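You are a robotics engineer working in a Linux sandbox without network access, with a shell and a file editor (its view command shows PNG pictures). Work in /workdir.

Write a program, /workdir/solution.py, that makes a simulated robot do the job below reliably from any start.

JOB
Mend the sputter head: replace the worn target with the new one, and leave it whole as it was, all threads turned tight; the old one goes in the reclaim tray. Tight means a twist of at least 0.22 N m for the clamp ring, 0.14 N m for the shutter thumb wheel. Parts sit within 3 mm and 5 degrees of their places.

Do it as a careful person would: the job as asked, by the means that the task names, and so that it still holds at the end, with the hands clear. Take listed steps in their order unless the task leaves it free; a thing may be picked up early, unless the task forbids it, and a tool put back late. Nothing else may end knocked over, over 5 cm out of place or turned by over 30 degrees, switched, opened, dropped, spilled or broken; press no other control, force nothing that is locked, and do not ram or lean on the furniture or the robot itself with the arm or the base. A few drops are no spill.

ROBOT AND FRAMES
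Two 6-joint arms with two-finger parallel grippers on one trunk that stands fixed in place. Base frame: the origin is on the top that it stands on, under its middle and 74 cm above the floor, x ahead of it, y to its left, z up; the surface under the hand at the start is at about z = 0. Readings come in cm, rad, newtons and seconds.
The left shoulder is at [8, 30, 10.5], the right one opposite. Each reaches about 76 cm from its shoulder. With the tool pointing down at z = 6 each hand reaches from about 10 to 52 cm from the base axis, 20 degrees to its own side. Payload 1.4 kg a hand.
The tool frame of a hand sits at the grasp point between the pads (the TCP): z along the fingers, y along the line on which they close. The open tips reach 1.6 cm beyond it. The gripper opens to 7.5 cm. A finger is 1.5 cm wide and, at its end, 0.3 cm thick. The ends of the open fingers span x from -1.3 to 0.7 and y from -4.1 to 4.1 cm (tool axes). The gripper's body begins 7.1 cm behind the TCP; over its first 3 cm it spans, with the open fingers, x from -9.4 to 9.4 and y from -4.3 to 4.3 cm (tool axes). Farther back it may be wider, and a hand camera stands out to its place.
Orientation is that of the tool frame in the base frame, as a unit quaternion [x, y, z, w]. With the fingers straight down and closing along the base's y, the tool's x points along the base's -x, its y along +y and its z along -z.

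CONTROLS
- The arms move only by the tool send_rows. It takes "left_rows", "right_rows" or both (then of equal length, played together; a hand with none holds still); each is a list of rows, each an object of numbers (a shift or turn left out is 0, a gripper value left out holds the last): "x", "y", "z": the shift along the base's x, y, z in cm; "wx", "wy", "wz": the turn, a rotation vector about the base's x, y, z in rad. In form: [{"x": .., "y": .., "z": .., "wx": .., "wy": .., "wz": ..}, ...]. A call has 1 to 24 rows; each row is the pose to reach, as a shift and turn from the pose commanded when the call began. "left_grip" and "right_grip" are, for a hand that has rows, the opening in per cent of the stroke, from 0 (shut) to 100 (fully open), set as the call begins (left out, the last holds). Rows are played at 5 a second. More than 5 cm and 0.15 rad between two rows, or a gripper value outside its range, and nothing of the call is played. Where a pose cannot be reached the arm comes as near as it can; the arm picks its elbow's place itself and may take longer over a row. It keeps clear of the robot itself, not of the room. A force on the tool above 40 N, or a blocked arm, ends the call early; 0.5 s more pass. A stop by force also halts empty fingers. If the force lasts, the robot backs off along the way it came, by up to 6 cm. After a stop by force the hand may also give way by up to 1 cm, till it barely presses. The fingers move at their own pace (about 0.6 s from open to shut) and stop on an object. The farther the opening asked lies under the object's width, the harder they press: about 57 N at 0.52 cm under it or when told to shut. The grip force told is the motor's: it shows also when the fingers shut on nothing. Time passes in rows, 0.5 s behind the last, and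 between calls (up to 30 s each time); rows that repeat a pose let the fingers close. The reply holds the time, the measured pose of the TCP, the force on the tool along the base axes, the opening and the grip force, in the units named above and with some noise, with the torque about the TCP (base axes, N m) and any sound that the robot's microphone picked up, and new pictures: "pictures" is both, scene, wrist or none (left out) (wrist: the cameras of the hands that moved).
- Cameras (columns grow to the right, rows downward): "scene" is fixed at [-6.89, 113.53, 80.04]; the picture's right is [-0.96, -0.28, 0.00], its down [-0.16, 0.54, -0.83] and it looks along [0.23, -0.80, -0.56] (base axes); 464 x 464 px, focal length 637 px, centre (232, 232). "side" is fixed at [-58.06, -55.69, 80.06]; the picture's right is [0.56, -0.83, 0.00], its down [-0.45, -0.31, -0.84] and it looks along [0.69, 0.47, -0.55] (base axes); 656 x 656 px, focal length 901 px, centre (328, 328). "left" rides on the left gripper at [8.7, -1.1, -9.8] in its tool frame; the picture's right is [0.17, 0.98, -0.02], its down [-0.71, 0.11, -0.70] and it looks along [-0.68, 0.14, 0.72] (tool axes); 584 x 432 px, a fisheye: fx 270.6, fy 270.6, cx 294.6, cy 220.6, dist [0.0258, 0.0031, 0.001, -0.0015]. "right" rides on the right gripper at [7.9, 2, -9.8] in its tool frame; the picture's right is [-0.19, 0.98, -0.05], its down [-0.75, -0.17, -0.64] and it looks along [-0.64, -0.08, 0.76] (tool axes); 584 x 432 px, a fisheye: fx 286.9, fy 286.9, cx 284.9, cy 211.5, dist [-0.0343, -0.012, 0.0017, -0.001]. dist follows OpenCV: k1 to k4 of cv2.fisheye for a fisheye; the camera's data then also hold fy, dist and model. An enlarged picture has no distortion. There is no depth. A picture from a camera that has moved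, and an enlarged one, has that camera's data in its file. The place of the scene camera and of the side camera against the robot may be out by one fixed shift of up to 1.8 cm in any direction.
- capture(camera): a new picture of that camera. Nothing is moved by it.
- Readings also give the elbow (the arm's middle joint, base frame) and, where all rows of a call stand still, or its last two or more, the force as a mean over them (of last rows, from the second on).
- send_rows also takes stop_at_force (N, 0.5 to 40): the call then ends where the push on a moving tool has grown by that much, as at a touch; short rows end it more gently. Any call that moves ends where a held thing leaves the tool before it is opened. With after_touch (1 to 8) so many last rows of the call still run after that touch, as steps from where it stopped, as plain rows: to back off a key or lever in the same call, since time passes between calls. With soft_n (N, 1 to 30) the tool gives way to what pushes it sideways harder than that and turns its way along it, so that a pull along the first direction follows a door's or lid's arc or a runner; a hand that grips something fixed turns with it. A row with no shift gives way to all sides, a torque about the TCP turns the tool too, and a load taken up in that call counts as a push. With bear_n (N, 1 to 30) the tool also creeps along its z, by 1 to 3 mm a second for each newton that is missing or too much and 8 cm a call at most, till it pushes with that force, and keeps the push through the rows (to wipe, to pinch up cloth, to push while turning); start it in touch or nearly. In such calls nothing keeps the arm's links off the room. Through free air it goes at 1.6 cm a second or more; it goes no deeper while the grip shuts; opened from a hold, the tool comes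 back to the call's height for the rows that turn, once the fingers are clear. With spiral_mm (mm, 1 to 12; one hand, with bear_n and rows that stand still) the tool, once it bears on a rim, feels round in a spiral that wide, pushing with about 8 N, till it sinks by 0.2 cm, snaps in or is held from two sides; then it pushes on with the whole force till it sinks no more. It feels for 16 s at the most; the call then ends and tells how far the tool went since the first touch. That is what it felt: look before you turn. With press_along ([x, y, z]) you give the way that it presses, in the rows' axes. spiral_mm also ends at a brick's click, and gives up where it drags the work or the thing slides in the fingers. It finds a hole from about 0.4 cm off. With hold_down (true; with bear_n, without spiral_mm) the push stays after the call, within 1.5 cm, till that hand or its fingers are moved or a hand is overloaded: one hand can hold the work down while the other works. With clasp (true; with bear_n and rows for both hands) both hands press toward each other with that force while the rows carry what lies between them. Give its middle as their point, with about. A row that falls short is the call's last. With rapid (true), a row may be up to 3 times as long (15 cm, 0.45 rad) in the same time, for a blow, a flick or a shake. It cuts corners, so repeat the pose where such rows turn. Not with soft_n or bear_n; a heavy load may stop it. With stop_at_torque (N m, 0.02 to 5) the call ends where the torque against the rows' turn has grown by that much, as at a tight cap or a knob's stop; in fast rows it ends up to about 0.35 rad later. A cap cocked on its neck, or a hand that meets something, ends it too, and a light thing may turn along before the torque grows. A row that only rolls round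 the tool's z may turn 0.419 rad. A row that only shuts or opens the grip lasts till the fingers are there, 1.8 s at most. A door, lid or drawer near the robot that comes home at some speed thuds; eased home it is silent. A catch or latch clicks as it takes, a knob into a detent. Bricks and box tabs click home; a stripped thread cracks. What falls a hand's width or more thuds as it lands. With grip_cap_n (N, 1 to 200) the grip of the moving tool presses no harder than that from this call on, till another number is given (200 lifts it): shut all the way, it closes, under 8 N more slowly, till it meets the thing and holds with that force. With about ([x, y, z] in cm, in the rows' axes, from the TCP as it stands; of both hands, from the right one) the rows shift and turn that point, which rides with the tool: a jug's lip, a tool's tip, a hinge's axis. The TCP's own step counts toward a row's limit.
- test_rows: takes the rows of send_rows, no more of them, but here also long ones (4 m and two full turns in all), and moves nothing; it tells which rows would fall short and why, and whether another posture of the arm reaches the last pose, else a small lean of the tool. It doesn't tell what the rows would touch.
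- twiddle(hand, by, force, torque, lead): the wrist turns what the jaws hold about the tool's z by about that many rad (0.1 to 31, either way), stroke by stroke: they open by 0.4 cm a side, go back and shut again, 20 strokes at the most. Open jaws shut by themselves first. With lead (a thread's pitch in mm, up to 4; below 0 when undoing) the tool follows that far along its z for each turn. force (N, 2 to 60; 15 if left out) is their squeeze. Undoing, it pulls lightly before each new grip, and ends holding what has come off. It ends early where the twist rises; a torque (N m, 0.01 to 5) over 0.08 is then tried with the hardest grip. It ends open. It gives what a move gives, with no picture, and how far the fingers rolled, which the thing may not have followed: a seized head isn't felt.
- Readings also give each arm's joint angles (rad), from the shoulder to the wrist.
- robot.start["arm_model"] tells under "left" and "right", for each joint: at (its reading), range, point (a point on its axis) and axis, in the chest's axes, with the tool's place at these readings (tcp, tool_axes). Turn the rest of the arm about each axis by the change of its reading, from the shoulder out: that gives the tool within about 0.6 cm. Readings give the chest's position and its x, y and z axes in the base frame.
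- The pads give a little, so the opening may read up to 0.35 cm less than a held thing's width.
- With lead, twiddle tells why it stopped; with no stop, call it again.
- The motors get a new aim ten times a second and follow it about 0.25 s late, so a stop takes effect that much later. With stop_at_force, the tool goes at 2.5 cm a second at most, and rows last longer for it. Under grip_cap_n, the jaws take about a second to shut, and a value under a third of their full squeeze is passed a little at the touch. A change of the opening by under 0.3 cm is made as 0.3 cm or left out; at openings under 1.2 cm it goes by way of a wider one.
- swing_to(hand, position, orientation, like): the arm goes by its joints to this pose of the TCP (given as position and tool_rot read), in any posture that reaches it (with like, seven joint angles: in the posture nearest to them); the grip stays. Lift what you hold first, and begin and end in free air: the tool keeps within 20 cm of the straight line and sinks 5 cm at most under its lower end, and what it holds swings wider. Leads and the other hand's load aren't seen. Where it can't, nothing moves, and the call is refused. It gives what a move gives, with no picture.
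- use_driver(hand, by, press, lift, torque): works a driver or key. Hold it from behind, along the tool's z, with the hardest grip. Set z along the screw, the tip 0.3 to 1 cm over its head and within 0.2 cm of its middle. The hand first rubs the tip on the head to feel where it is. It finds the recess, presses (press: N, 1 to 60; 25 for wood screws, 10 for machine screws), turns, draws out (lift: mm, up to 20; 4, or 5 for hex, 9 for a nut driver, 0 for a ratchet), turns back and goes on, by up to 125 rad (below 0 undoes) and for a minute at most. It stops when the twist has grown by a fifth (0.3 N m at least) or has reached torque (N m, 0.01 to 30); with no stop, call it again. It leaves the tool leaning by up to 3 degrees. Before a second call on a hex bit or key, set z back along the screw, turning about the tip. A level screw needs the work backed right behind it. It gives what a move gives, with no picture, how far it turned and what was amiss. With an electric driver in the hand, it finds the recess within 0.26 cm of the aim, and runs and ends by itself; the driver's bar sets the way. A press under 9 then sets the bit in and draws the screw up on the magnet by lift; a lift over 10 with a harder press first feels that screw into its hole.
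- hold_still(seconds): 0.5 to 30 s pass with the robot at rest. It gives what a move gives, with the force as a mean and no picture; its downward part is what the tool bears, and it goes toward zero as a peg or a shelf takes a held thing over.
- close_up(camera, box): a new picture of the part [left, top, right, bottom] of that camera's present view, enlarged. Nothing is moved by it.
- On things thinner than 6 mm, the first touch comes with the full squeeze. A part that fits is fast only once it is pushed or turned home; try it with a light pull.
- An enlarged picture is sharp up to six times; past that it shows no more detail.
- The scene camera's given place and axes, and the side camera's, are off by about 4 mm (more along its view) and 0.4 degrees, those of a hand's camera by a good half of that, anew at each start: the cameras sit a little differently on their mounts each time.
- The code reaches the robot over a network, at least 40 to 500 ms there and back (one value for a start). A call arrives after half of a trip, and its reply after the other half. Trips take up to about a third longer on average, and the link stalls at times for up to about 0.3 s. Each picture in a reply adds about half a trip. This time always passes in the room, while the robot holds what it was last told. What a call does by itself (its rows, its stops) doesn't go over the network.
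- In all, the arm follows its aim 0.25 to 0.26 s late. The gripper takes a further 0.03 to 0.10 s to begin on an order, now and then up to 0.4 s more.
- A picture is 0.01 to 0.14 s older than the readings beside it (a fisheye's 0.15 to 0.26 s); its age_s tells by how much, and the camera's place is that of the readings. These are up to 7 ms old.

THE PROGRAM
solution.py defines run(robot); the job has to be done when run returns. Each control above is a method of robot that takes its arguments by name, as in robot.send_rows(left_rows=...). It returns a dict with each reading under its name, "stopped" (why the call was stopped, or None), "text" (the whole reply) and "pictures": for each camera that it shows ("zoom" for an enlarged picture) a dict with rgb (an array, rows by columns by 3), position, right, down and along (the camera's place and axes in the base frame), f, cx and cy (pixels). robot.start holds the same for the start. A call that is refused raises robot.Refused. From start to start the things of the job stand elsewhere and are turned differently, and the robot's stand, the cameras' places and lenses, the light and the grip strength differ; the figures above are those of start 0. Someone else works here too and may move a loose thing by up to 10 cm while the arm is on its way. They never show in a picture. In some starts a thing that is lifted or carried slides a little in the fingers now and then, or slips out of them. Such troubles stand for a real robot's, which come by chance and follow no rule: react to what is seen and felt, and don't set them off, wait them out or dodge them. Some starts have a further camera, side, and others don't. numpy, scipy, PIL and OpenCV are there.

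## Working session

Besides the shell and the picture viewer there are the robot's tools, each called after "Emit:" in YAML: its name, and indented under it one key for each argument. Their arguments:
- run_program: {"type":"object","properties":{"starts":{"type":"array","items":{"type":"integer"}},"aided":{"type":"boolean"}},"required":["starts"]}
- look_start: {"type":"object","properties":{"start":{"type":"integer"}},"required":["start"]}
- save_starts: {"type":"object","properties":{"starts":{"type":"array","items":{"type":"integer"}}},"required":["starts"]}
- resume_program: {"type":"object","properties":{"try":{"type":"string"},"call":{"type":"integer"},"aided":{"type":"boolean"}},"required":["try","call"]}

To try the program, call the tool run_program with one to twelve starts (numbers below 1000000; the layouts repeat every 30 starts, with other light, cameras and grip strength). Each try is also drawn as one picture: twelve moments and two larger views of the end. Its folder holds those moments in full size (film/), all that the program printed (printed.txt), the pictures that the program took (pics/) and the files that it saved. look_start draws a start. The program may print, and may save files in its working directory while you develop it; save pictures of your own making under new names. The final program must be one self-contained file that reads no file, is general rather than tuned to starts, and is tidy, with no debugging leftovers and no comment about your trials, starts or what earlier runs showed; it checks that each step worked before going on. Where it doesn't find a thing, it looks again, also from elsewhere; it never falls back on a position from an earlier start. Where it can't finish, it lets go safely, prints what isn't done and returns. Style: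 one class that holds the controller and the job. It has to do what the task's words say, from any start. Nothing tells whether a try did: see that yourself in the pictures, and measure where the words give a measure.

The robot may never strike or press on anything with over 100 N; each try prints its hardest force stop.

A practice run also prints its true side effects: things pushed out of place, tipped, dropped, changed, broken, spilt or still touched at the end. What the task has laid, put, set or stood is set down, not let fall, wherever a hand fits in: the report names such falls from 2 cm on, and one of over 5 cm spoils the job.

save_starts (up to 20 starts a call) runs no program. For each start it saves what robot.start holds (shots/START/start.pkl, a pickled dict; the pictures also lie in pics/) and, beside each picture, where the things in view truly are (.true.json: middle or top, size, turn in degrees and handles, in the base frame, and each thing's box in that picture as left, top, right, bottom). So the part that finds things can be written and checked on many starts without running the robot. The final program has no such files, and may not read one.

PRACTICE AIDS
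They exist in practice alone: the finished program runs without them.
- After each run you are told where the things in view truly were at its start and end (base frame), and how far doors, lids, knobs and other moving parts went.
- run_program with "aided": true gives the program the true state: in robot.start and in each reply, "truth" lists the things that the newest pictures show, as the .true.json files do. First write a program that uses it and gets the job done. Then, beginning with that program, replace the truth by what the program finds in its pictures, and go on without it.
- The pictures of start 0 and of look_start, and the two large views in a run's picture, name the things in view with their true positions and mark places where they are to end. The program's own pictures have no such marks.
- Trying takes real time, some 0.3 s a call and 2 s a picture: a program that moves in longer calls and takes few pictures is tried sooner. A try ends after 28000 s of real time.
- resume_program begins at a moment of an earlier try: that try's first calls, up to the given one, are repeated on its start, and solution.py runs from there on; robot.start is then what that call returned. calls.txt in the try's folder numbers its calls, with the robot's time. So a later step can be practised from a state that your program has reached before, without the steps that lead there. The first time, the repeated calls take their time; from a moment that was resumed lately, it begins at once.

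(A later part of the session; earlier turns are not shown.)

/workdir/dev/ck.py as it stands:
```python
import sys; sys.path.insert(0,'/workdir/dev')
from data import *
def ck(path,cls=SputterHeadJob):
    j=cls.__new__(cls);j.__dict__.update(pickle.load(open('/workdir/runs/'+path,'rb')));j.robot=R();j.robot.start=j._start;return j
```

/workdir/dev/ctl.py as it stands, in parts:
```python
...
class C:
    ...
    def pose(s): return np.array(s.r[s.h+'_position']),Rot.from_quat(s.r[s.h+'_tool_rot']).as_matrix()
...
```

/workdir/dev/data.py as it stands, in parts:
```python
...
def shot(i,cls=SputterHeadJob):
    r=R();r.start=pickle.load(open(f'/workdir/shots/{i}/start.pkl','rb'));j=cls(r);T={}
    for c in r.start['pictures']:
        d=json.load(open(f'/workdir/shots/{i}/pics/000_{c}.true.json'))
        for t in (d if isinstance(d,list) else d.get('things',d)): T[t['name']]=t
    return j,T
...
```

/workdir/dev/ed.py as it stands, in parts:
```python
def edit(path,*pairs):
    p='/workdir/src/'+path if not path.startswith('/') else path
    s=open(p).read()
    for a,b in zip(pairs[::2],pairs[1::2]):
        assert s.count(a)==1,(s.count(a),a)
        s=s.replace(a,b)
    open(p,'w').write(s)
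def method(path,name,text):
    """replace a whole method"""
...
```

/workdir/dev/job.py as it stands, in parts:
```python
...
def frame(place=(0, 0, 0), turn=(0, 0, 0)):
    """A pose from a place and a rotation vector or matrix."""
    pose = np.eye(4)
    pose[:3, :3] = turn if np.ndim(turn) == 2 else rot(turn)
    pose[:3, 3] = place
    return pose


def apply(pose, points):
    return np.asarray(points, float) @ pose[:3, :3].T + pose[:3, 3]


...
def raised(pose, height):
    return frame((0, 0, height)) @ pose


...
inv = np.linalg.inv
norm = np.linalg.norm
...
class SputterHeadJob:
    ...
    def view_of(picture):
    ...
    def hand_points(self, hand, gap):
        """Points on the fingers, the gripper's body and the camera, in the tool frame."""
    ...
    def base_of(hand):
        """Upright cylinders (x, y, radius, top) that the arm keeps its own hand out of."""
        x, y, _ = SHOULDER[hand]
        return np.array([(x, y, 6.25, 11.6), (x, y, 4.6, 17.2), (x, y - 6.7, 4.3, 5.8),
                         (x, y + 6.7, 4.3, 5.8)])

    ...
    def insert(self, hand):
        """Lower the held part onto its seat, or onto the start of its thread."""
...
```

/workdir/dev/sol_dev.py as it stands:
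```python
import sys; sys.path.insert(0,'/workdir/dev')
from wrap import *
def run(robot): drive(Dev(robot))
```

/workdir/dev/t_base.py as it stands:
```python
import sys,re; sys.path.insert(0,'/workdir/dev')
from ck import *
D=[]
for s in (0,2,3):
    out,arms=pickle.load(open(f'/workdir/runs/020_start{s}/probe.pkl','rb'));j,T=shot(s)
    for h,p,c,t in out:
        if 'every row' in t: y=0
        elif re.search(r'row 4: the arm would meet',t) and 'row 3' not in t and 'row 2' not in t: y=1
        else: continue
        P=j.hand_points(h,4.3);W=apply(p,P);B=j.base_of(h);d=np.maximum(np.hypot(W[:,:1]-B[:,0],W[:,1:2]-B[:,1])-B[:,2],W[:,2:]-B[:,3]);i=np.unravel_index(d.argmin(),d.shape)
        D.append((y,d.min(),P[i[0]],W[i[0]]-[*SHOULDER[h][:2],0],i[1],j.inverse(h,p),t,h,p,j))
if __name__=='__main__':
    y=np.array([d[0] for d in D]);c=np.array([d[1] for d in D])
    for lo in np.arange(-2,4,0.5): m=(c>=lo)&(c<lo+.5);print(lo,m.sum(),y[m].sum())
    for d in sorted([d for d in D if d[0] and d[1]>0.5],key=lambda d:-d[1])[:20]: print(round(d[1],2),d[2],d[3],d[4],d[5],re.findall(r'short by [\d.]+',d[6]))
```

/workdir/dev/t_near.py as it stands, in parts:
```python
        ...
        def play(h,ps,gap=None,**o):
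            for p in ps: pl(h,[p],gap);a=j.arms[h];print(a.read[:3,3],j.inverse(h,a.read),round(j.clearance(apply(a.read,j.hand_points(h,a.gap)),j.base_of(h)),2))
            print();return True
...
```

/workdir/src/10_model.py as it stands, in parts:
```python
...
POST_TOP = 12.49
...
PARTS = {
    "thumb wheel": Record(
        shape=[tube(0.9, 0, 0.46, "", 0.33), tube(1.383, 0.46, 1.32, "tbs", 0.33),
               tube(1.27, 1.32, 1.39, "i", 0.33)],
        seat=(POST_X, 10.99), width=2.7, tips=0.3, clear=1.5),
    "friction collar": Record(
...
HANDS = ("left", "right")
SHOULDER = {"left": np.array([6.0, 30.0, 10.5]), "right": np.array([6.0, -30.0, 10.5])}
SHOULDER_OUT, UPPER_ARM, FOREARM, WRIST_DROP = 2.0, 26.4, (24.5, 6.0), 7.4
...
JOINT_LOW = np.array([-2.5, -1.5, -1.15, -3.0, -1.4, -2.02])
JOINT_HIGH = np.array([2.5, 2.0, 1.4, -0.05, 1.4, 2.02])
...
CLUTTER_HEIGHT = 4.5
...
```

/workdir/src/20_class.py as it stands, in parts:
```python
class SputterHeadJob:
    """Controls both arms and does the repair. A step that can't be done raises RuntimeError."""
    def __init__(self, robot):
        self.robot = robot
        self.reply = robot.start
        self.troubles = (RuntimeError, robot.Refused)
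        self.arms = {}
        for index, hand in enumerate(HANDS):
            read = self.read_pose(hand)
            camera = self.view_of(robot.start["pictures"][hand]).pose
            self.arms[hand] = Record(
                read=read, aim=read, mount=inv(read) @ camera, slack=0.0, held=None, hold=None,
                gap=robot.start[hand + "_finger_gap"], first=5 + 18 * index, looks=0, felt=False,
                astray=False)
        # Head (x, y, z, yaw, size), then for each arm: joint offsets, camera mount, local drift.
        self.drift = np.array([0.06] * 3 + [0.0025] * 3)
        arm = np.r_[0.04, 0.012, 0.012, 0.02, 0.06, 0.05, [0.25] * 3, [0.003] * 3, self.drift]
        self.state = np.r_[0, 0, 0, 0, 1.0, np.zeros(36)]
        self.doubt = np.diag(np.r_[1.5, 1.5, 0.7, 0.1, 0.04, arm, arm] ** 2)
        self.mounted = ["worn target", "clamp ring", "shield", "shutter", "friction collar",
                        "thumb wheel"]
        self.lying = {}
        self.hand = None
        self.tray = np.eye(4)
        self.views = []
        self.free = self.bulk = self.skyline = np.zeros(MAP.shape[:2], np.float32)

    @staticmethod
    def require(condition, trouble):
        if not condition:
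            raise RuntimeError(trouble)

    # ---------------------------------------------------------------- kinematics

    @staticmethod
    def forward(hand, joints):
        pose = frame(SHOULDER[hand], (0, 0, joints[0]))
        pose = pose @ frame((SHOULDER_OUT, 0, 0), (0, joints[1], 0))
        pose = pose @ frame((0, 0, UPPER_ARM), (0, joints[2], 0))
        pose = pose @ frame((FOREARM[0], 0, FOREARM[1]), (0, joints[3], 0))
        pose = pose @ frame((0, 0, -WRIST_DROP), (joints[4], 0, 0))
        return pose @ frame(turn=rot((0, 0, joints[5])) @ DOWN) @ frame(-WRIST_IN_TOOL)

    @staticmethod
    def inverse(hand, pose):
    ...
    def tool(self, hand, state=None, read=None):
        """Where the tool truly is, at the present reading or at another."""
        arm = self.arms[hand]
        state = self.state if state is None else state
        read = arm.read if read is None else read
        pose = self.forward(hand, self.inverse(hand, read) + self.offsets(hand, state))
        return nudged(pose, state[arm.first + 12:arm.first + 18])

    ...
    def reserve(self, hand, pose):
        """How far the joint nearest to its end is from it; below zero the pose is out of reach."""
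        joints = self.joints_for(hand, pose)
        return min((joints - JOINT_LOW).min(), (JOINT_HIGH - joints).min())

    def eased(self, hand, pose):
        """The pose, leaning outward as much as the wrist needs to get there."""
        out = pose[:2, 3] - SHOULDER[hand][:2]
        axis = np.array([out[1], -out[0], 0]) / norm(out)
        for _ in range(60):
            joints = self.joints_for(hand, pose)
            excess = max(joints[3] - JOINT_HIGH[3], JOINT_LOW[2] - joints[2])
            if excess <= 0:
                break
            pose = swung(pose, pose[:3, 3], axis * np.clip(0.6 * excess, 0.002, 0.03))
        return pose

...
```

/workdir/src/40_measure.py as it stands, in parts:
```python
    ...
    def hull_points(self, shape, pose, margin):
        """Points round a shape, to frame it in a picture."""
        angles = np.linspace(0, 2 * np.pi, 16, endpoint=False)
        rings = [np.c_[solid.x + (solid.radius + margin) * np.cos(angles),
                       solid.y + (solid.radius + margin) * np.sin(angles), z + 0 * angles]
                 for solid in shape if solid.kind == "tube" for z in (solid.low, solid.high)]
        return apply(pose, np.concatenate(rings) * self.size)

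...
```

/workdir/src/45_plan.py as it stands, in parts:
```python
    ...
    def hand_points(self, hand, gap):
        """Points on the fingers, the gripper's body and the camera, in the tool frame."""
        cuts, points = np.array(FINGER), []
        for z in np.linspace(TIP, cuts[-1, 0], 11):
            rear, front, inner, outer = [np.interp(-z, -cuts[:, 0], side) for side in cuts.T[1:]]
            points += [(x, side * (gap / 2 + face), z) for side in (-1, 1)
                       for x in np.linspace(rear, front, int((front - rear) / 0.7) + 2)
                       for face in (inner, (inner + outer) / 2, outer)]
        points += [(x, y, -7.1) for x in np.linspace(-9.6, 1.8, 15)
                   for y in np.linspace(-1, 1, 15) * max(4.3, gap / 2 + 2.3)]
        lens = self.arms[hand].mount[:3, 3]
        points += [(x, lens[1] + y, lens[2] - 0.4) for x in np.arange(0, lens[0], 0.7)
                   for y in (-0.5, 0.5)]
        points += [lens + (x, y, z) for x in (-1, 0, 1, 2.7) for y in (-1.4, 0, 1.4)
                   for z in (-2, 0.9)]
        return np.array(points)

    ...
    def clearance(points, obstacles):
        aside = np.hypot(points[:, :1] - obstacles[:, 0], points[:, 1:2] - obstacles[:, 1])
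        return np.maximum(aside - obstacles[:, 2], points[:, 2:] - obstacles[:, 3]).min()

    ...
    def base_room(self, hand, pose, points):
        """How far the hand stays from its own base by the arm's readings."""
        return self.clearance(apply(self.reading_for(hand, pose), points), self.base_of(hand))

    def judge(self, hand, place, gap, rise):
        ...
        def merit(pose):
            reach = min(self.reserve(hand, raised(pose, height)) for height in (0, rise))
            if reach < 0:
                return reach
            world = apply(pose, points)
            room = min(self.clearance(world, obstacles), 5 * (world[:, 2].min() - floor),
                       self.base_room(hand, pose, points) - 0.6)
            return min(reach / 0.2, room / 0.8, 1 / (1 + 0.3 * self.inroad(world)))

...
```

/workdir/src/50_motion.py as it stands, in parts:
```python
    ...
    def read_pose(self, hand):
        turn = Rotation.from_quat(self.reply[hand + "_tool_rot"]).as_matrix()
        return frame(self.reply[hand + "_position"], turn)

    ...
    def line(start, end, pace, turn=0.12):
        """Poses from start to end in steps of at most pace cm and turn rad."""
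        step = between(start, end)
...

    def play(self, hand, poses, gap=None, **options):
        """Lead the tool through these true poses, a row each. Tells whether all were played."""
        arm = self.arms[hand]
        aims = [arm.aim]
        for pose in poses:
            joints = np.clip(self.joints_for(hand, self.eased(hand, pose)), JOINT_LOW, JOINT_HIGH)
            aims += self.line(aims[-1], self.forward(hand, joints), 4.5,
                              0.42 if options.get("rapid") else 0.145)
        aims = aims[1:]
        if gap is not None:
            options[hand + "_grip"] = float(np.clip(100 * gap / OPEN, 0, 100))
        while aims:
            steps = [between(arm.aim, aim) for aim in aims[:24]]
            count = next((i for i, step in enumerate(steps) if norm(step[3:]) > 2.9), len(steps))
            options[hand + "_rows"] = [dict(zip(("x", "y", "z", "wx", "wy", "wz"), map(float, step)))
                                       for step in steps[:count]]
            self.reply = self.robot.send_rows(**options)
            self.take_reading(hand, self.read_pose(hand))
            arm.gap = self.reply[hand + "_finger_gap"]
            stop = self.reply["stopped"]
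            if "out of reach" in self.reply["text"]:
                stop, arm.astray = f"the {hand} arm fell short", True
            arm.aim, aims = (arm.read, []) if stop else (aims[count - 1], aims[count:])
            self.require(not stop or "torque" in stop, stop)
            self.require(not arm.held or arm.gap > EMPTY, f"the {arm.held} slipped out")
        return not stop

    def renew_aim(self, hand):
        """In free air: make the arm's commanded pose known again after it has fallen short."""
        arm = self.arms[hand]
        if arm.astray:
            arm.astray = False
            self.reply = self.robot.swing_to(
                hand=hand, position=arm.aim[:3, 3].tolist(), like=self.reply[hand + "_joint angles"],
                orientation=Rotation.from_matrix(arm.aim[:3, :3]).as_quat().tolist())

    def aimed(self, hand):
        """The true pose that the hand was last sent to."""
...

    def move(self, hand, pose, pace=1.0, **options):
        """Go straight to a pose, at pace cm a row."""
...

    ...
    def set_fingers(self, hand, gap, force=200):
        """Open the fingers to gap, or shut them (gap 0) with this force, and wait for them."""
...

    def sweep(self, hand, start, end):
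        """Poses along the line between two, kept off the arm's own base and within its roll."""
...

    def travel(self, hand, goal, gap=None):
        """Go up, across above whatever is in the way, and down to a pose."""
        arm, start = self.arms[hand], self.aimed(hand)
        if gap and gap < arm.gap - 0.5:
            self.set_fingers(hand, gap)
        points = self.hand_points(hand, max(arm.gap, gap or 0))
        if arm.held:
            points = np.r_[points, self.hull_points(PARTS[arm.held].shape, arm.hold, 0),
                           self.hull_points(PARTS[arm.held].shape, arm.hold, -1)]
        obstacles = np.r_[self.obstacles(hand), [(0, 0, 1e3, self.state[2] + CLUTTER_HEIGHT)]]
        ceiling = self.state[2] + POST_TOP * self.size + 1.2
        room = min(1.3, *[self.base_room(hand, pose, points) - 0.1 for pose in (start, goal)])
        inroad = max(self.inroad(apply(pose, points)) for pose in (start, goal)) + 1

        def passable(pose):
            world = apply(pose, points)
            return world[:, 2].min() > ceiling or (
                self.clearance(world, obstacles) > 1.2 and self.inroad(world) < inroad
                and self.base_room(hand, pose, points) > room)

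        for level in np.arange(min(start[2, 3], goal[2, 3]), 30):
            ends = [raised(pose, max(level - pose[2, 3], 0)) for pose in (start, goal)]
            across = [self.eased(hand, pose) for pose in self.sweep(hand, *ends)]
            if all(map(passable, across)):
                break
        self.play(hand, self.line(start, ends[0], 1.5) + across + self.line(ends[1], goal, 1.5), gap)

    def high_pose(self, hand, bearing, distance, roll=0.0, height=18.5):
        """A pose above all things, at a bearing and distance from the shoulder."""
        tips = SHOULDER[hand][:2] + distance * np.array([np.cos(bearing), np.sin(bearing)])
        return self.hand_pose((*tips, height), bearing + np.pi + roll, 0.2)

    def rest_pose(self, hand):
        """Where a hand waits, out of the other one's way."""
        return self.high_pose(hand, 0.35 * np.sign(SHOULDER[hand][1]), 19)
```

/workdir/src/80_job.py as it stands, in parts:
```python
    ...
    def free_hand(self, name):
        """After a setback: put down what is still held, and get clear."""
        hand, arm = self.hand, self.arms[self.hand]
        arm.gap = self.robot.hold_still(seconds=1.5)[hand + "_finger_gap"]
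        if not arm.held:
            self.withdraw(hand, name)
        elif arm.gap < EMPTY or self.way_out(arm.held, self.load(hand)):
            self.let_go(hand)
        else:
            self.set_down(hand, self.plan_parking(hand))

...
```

```bash
cd /workdir && cat > solution.py <<'EOF'
import sys; sys.path.insert(0,'/workdir/dev')
from wrap import *
def run(robot):
    s=robot.start;print(s['text'][-1500:].split('\n')[-1],[l for l in s['text'].split('\n') if 'reach' in l])
    p=robot.capture(camera='left')['pictures']['left']
    j=SputterHeadJob.__new__(SputterHeadJob);j.reply=s;r=j.read_pose('left');j.arms={'left':Record(mount=inv(r)@j.view_of(p).pose)}
    P=j.hand_points('left',3.2);W=apply(r,P);B=j.base_of('left');d=np.maximum(np.hypot(W[:,:1]-B[:,0],W[:,1:2]-B[:,1])-B[:,2],W[:,2:]-B[:,3])
    print(r,j.inverse('left',r),d.min(0),P[d.argmin(0)],j.arms['left'].mount[:3,3])
    for row in ({'z':1},{'z':3},{'y':1},{'y':1,'z':1},{'y':2,'z':3},{'x':1},{'x':1,'z':1},{'y':-0.5},{'y':-1}):
        print(row,robot.test_rows(left_rows=[row])['text'][:160])
EOF
```

```text
(no output)
```

Emit:
resume_program:
  try: "024_start96"
  call: 274

```text
start 96: the program ran to its end; ended at 487 s after 10 calls; force stops 0; side effects: spu target is still touched; picture: runs/025_start96/film.png
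truly, at the start (base frame, cm): head flange middle [19.5, 4.3, 6.1], turned -139.0 degrees; new target middle [11.7, 43.6, 1.1], turned 99.0 degrees; aperture ring middle [19.5, 4.3, 7.2], turned -139.0 degrees; shutter middle [17.7, 2.7, 9.2], turned -139.0 degrees; friction collar middle [14.7, 0.2, 10.6], turned -139.0 degrees; cathode shield middle [19.5, 4.3, 4.1], turned -139.0 degrees; shutter thumb wheel middle [14.7, 0.2, 11.8], turned -139.0 degrees; spu scrap top [19.4, -17.9, 0.1], turned -97.0 degrees; leaflet middle [40.4, 26.8, 12.5], turned -76.0 degrees; orange duster middle [43.3, -16.3, 1.8], its own corners [[41.7, -14.7, -0.2], [45.0, -25.1, 0.0], [36.5, -12.0, 0.8], [42.6, -5.8, -0.2]], 18% lying open; reclaim tray middle [19.4, -17.9, 0.9], turned -97.0 degrees; spares board middle [14.8, 45.3, 0.1], turned -78.0 degrees; jar lid middle [69.1, 19.2, 8.3], turned 48.0 degrees; sample jar middle [69.1, 19.2, 4.2], turned 48.0 degrees
truly, at the end (base frame, cm): head flange middle [19.5, 4.3, 6.1], turned -140.0 degrees; new target middle [6.8, 42.3, 2.1], turned 69.0 degrees; aperture ring middle [21.3, 27.5, 5.8], turned -96.0 degrees; shutter middle [31.1, -3.0, 0.5], turned -128.0 degrees; friction collar middle [7.3, 10.6, 0.1], turned -122.0 degrees; clamp ring middle [23.9, 55.3, 0.8], turned -120.0 degrees; cathode shield middle [21.3, 27.5, 2.6], turned -96.0 degrees; shutter thumb wheel middle [23.4, 20.0, 0.4], turned 125.0 degrees; worn target middle [19.0, -17.3, 0.7], turned -97.0 degrees; spu scrap top [19.4, -17.9, 0.1], turned -97.0 degrees; spares board middle [14.8, 45.4, 0.1], turned -78.0 degrees; reclaim tray middle [19.4, -17.9, 0.9], turned -97.0 degrees; orange duster middle [43.3, -16.3, 1.8], its own corners [[41.7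, -14.7, -0.2], [45.0, -25.1, 0.0], [36.5, -12.0, 0.8], [42.6, -5.8, -0.2]], 18% lying open; leaflet middle [40.4, 26.8, 12.5], turned -76.0 degrees
chest axes: [[1.0, 0.0, 0.0], [0.0, 1.0, 0.0], [0.0, 0.0, 1.0]] ["left hand out of reach, approached as far as the arm can: row 1 (row 1: the arm would meet the robot's body; short by 0.9 cm and 0.0 rad)"]
[[-0.01 -1.    0.01  6.91]
 [-0.9   0.01 -0.44 42.52]
 [ 0.44 -0.01 -0.9   3.95]
 [ 0.    0.    0.    1.  ]] [ 1.53  0.13  0.65 -0.33 -0.02  0.02] [ 3.53  2.78 10.49  0.48] [[ 7.44 -0.54 -8.76]
 [10.14 -0.54 -8.76]
 [10.14 -0.54 -8.76]
 [ 0.45  1.6   1.6 ]] [ 7.44 -1.94 -9.66]
{'z': 1} left hand would fall short: row 1 (row 1: the arm would meet the robot's body; short by 1.0 cm and 0.0 rad; no clear posture reaches the last pose from here; it
{'z': 3} left hand would fall short: row 1 (row 1: the arm would meet the robot's body; short by 3.0 cm and 0.0 rad; another posture of the arm reaches the last pose)
{'y': 1} every row is in reach
{'y': 1, 'z': 1} every row is in reach
{'y': 2, 'z': 3} every row is in reach
{'x': 1} left hand would fall short: row 1 (row 1: the arm would meet the robot's body; short by 1.0 cm and 0.0 rad; another posture of the arm reaches the last pose)
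{'x': 1, 'z': 1} left hand would fall short: row 1 (row 1: the arm would meet the robot's body; short by 1.4 cm and 0.0 rad; no clear posture reaches the last pose from here; it
{'y': -0.5} left hand would fall short: row 1 (row 1: the arm would meet the robot's body; short by 0.5 cm and 0.0 rad; no clear posture reaches the last pose from here)
{'y': -1} left hand would fall short: row 1 (row 1: the arm would meet the robot's body; short by 1.0 cm and 0.0 rad; no clear posture reaches the last pose from here)
```

```bash
cd /workdir && cat > /tmp/t.py <<'EOF'
import sys; sys.path.insert(0,'/workdir/dev')
from t_base import *
y=np.array([d[0] for d in D]);q=np.array([d[5] for d in D]);c0=np.array([d[1] for d in D])
def upper(j,h,p,P):
    q=j.inverse(h,p);f=frame(SHOULDER[h],(0,0,q[0]))@frame((SHOULDER_OUT,0,0),(0,q[1],0));L=apply(inv(f)@p,P);L=L[L[:,2]>0]
    if not len(L): return 99,None
    d=np.hypot(L[:,0],L[:,1]);return d.min(),L[d.argmin()]
U=[upper(d[9],d[7],d[8],d[9].hand_points(d[7],4.3)) for d in D];u=np.array([x[0] for x in U])
for lo in np.arange(0,8,.5):
    print(lo,[f'{int(y[m].sum())}/{int(m.sum())}' for m in [(u>=lo)&(u<lo+.5)&(c0>a)&(c0<b) for a,b in((-1,0),(0,.5),(.5,1),(1,2),(2,9))]])
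j,T=shot(6);j.arms['left'].mount[:3,3]=7.44,-1.94,-9.66
print(upper(j,'left',j.forward('left',[1.53,0.13,0.65,-0.33,-0.02,0.02]),j.hand_points('left',3.2)))
for d,x in zip(D,U):
    if d[0] and d[1]>0.5 : print(round(d[1],2),x,d[5],re.findall(r'short by [\d.]+',d[6]))
print([ (s,shot(s)[0].arms[h].mount[:3,3]) for s in (0,2,3) for h in HANDS])
EOF
python3 /tmp/t.py
```

```text
0.0 ['1/1', '0/0', '0/0', '0/0', '0/0']
0.5 ['4/4', '4/4', '1/1', '0/0', '0/0']
1.0 ['6/6', '0/1', '2/3', '0/0', '0/0']
1.5 ['8/8', '5/8', '1/5', '0/3', '0/0']
2.0 ['15/20', '0/3', '0/1', '0/2', '0/1']
2.5 ['12/18', '2/5', '0/9', '0/0', '0/0']
3.0 ['15/27', '0/5', '3/12', '0/7', '0/0']
3.5 ['22/32', '1/5', '1/10', '0/5', '0/2']
4.0 ['26/34', '2/10', '1/13', '0/19', '0/6']
4.5 ['16/32', '4/14', '0/8', '1/11', '0/3']
5.0 ['14/29', '5/20', '1/20', '0/18', '0/9']
5.5 ['4/18', '0/13', '1/27', '0/16', '1/9']
6.0 ['9/12', '0/12', '0/15', '0/23', '0/6']
6.5 ['7/11', '1/12', '0/4', '0/31', '0/12']
7.0 ['8/13', '0/3', '0/4', '0/15', '0/8']
7.5 ['7/8', '0/3', '0/5', '0/3', '0/16']
(np.float64(4.654632419176994), array([ 4.55, -0.99,  6.44]))
1.04 (np.float64(4.939425859522468), array([2.31, 4.37, 8.23])) [-0.88 -0.15  0.9  -0.39  0.31 -0.39] ['short by 0.4']
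0.75 (np.float64(4.427442376191832), array([ 1.94, -3.98,  3.14])) [-0.21  0.    0.89 -0.49 -0.2   0.44] ['short by 0.3']
0.73 (np.float64(9.453527524385313), array([ 7.42, -5.86,  0.07])) [ 0.66 -0.61  0.99 -0.38  0.    1.37] ['short by 0.3']
0.67 (np.float64(3.695851908895963), array([ 3.59, -0.86,  4.36])) [-1.53 -0.09  0.7  -0.46  0.02 -0.13] ['short by 4.5']
0.55 (np.float64(5.574391750451356), array([5.56, 0.38, 0.34])) [-0.13 -0.45  0.67 -0.08 -0.05  0.33] ['short by 0.4']
0.92 (np.float64(1.3677678165167055), array([ 1.04,  0.88, 11.25])) [-1.66 -0.6   0.71 -0.11  0.15  0.04] ['short by 0.6']
0.88 (np.float64(0.7749564246468448), array([0.51, 0.58, 9.02])) [-0.61 -0.26  0.77 -0.22  0.04 -0.13] ['short by 1.7']
0.53 (np.float64(3.1996778916051842), array([ 1.97, -2.52,  4.65])) [ 0.8   0.11  0.8  -0.43 -0.03  0.36] ['short by 0.6']
0.97 (np.float64(1.6154615678593258), array([ 1.6 , -0.19, 11.17])) [-0.42 -0.59  0.71 -0.1   0.15  0.11] ['short by 1.5']
0.91 (np.float64(5.199886528023765), array([ 4.91, -1.72,  1.99])) [ 1.5  -0.    0.73 -0.59 -0.04  0.3 ] ['short by 6.5']
0.6 (np.float64(1.1168962296069496), array([ 1.03, -0.43, 10.32])) [ 0.57 -0.8   0.76 -0.15  0.03  0.16] ['short by 2.7']
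2.67 (np.float64(5.8953044123963405), array([ 5.35, -2.48,  4.96])) [ 1.5   0.13  0.64 -0.44  0.02  0.38] ['short by 9.5']
0.67 (np.float64(3.1977565456607917), array([3.12, 0.72, 3.31])) [-0.44  0.03  0.77 -0.5  -0.04  0.14] ['short by 0.4']
0.51 (np.float64(3.2244002833977548), array([ 1.93, -2.59,  4.64])) [-0.1   0.11  0.8  -0.43 -0.03  0.36] ['short by 0.6']
[(0, array([ 8.8 , -1.12, -9.94])), (0, array([ 7.91,  2.08, -9.81])), (2, array([ 8.59, -1.65, -9.89])), (2, array([ 8.5 ,  1.68, -9.78])), (3, array([ 8.38, -1.76, -9.85])), (3, array([  7.94,   1.74, -10.04]))]
```

```bash
cd /workdir && cat > /tmp/e5.py <<'EOF'
import sys; sys.path.insert(0,'/workdir/dev')
from ed import *
method('50_motion.py','travel','''
    def travel(self, hand, goal, gap=None):
        """Go up, across above whatever is in the way, and down to a pose."""
        arm, start = self.arms[hand], self.aimed(hand)
        if gap and gap < arm.gap - 0.5:
            self.set_fingers(hand, gap)
        points = self.hand_points(hand, max(arm.gap, gap or 0))
        if arm.held:
            points = np.r_[points, self.hull_points(PARTS[arm.held].shape, arm.hold, 0),
                           self.hull_points(PARTS[arm.held].shape, arm.hold, -1)]
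        obstacles = np.r_[self.obstacles(hand), [(0, 0, 1e3, self.state[2] + CLUTTER_HEIGHT)]]
        ceiling = self.state[2] + POST_TOP * self.size + 1.2
        rooms = [(self.base_room(hand, end, points), end) for end in (start, goal)]
        inroad = max(self.inroad(apply(end, points)) for end in (start, goal)) + 1

        def off_base(pose):
            least = min(2.2, *[room - 0.1 + 0.7 * norm((pose - end)[:3, 3]) for room, end in rooms])
            for shift in np.arange(0, 8, 0.5):
                shifted = self.eased(hand, self.outward(hand, pose, shift))
                if self.base_room(hand, shifted, points) > least:
                    break
            return shifted

        def passable(pose):
            world = apply(pose, points)
            return world[:, 2].min() > ceiling or (self.clearance(world, obstacles) > 1.2
                                                   and self.inroad(world) < inroad)

        for level in np.arange(min(start[2, 3], goal[2, 3]), 30):
            ends = [raised(end, max(level - end[2, 3], 0)) for end in (start, goal)]
            across = self.sweep(hand, *ends)
            if all(passable(off_base(pose)) for pose in across):
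                break
        way = self.line(start, ends[0], 1.5) + across + self.line(ends[1], goal, 1.5)
        self.play(hand, [off_base(pose) for pose in way], gap)
''')
edit('20_class.py','''    def eased(self, hand, pose):
        """The pose, leaning outward as much as the wrist needs to get there."""
        out = pose[:2, 3] - SHOULDER[hand][:2]
        axis = np.array([out[1], -out[0], 0]) / norm(out)
''','''    @staticmethod
    def outward(hand, pose, shift):
        """The pose shifted level, away from the shoulder."""
        out = (pose[:3, 3] - SHOULDER[hand]) * (1, 1, 0)
        return frame(shift * out / norm(out)) @ pose

    def eased(self, hand, pose):
        """The pose, leaning outward as much as the wrist needs to get there."""
        axis = np.cross((self.outward(hand, pose, 1) - pose)[:3, 3], (0, 0, 1))
''','return min((joints - JOINT_LOW).min(), (JOINT_HIGH - joints).min())','return min(((joints - JOINT_LOW) * (1, 1, 0.5, 1, 1, 1)).min(), (JOINT_HIGH - joints).min())')
edit('45_plan.py','''            if reach < 0:
                return reach
''','''            if reach < -0.02:
                return reach - 1
''','''        lens = self.arms[hand].mount[:3, 3]
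''','''        lens = np.maximum(self.arms[hand].mount[:3, 3], (8.3, -np.inf, -np.inf))
''')
edit('50_motion.py','''stop, arm.astray = f"the {hand} arm fell short", True''','''stop = f"the {hand} arm fell short"
                arm.shortfalls += 1''','''        if arm.astray:
            arm.astray = False''','''        if arm.shortfalls:
            arm.shortfalls = 0''')
edit('20_class.py','astray=False','shortfalls=0')
edit('80_job.py','''        if not arm.held:
            self.withdraw''','''        if arm.shortfalls > 1:
            stretch = norm(arm.read[:2, 3] - SHOULDER[hand][:2])
            self.move(hand, raised(self.outward(hand, self.tool(hand), 2 * np.sign(30 - stretch)), 2))
        if not arm.held:
            self.withdraw''')
EOF
python3 /tmp/e5.py && dev/build.sh && cp dev/sol_dev.py solution.py && python3 dev/t_near.py;  dev/dry.sh 30 | grep -v "'leaf': ([12]\.[0-9]*, 'survey')} $"
```

```text
({'base': (1.15, 'pick'), 'merit': (0.79, 'pick'), 'lean': (-0.31, 'pick'), 'joint': (0.05, 'ins')}, '')
({'base': (0.92, 'pick'), 'merit': (0.63, 'pick'), 'lean': (-0.46, 'pick'), 'joint': (0.05, 'pick')}, '')
({'base': (99, ''), 'merit': (99, ''), 'lean': (99, ''), 'joint': (99, '')}, 'the new target is out of reach')
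({'base': (1.04, 'pick'), 'merit': (0.76, 'pick'), 'lean': (-0.47, 'pick'), 'joint': (0.05, 'ins')}, '')
({'base': (1.37, 'pick'), 'merit': (0.97, 'pick'), 'lean': (-0.14, 'pick'), 'joint': (0.05, 'ins')}, '')
({'base': (1.22, 'pick'), 'merit': (0.97, 'pick'), 'lean': (-0.46, 'pick'), 'joint': (0.05, 'ins')}, '')
-1.57: 8:X99/99/99  9.5:X99/99/99  11:5.09/0.41/0.6  12.5:7.72/0.66/-0.3  14:1.45/1.0/-0.15  16:1.11/0.64/0.2  
-1.1: 8:X99/99/99  9.5:0.61/0.27/-0.45  11:1.08/0.61/-0.0  12.5:1.27/0.87/-0.15  14:1.86/1.0/0.2  16:2.39/1.0/0.2  
-0.6: 8:0.75/0.19/-0.45  9.5:0.71/0.14/-0.45  11:1.26/0.83/-0.15  12.5:1.65/1.0/0.2  14:2.16/1.0/0.2  16:2.28/1.0/0.2  
0: 8:1.21/0.8/-0.45  9.5:1.2/0.75/-0.3  11:1.52/1.0/-0.3  12.5:1.46/1.0/0.2  14:1.39/1.0/0.2  16:2.82/1.0/0.2  
0.6: 8:X99/99/99  9.5:X99/99/99  11:1.6/1.0/-0.15  12.5:1.29/0.87/-0.0  14:1.61/0.99/0.2  16:2.62/1.0/0.2  
1.1: 8:X99/99/99  9.5:X99/99/99  11:1.61/1.0/-0.3  12.5:1.52/1.0/-0.45  14:1.5/1.0/0.1  16:1.65/1.0/0.2  
1.57: 8:X99/99/99  9.5:X99/99/99  11:X99/99/99  12.5:1.17/0.73/-0.3  14:1.48/1.0/-0.3  16:1.51/1.0/0.2  
1.9: 8:X99/99/99  9.5:X99/99/99  11:0.41/0.03/-0.45  12.5:1.19/0.74/0.2  14:1.31/0.89/0.2  16:1.75/1.0/0.2  
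1 llllrllrrlllll 8s {'leaf': (2.2, 'put.thumb')} 
2 llllllllllllll 8s {'leaf': (0.52, 'survey')} 
4 llllllllllllll 8s {'base': (1.16, 'tak.clamp')} 
7 rrrrrrlrrrrrrr 7s {'base': (0.95, 'put.thumb')} 
13 llllllllllllll 8s {'base': (0.81, 'tak.shield'), 'leaf': (2.18, 'survey'), 'span': (1.38, 'tak.thumb')} 
19 llllllllllllll 8s {'leaf': (2.02, 'put.friction')} 
21 llllllllllrlll 9s {'base': (1.08, 'put.new'), 'lean': (-0.19, 'put.new')} 
22 lllllrllllllll 8s {'leaf': (2.19, 'put.new')} 
26 lllllllrrrllll 8s {'leaf': (2.45, 'survey'), 'lean': (-0.3, 'put.new')} 
29 llllllllllllll 8s {'lean': (-0.02, 'put.new')} 
```

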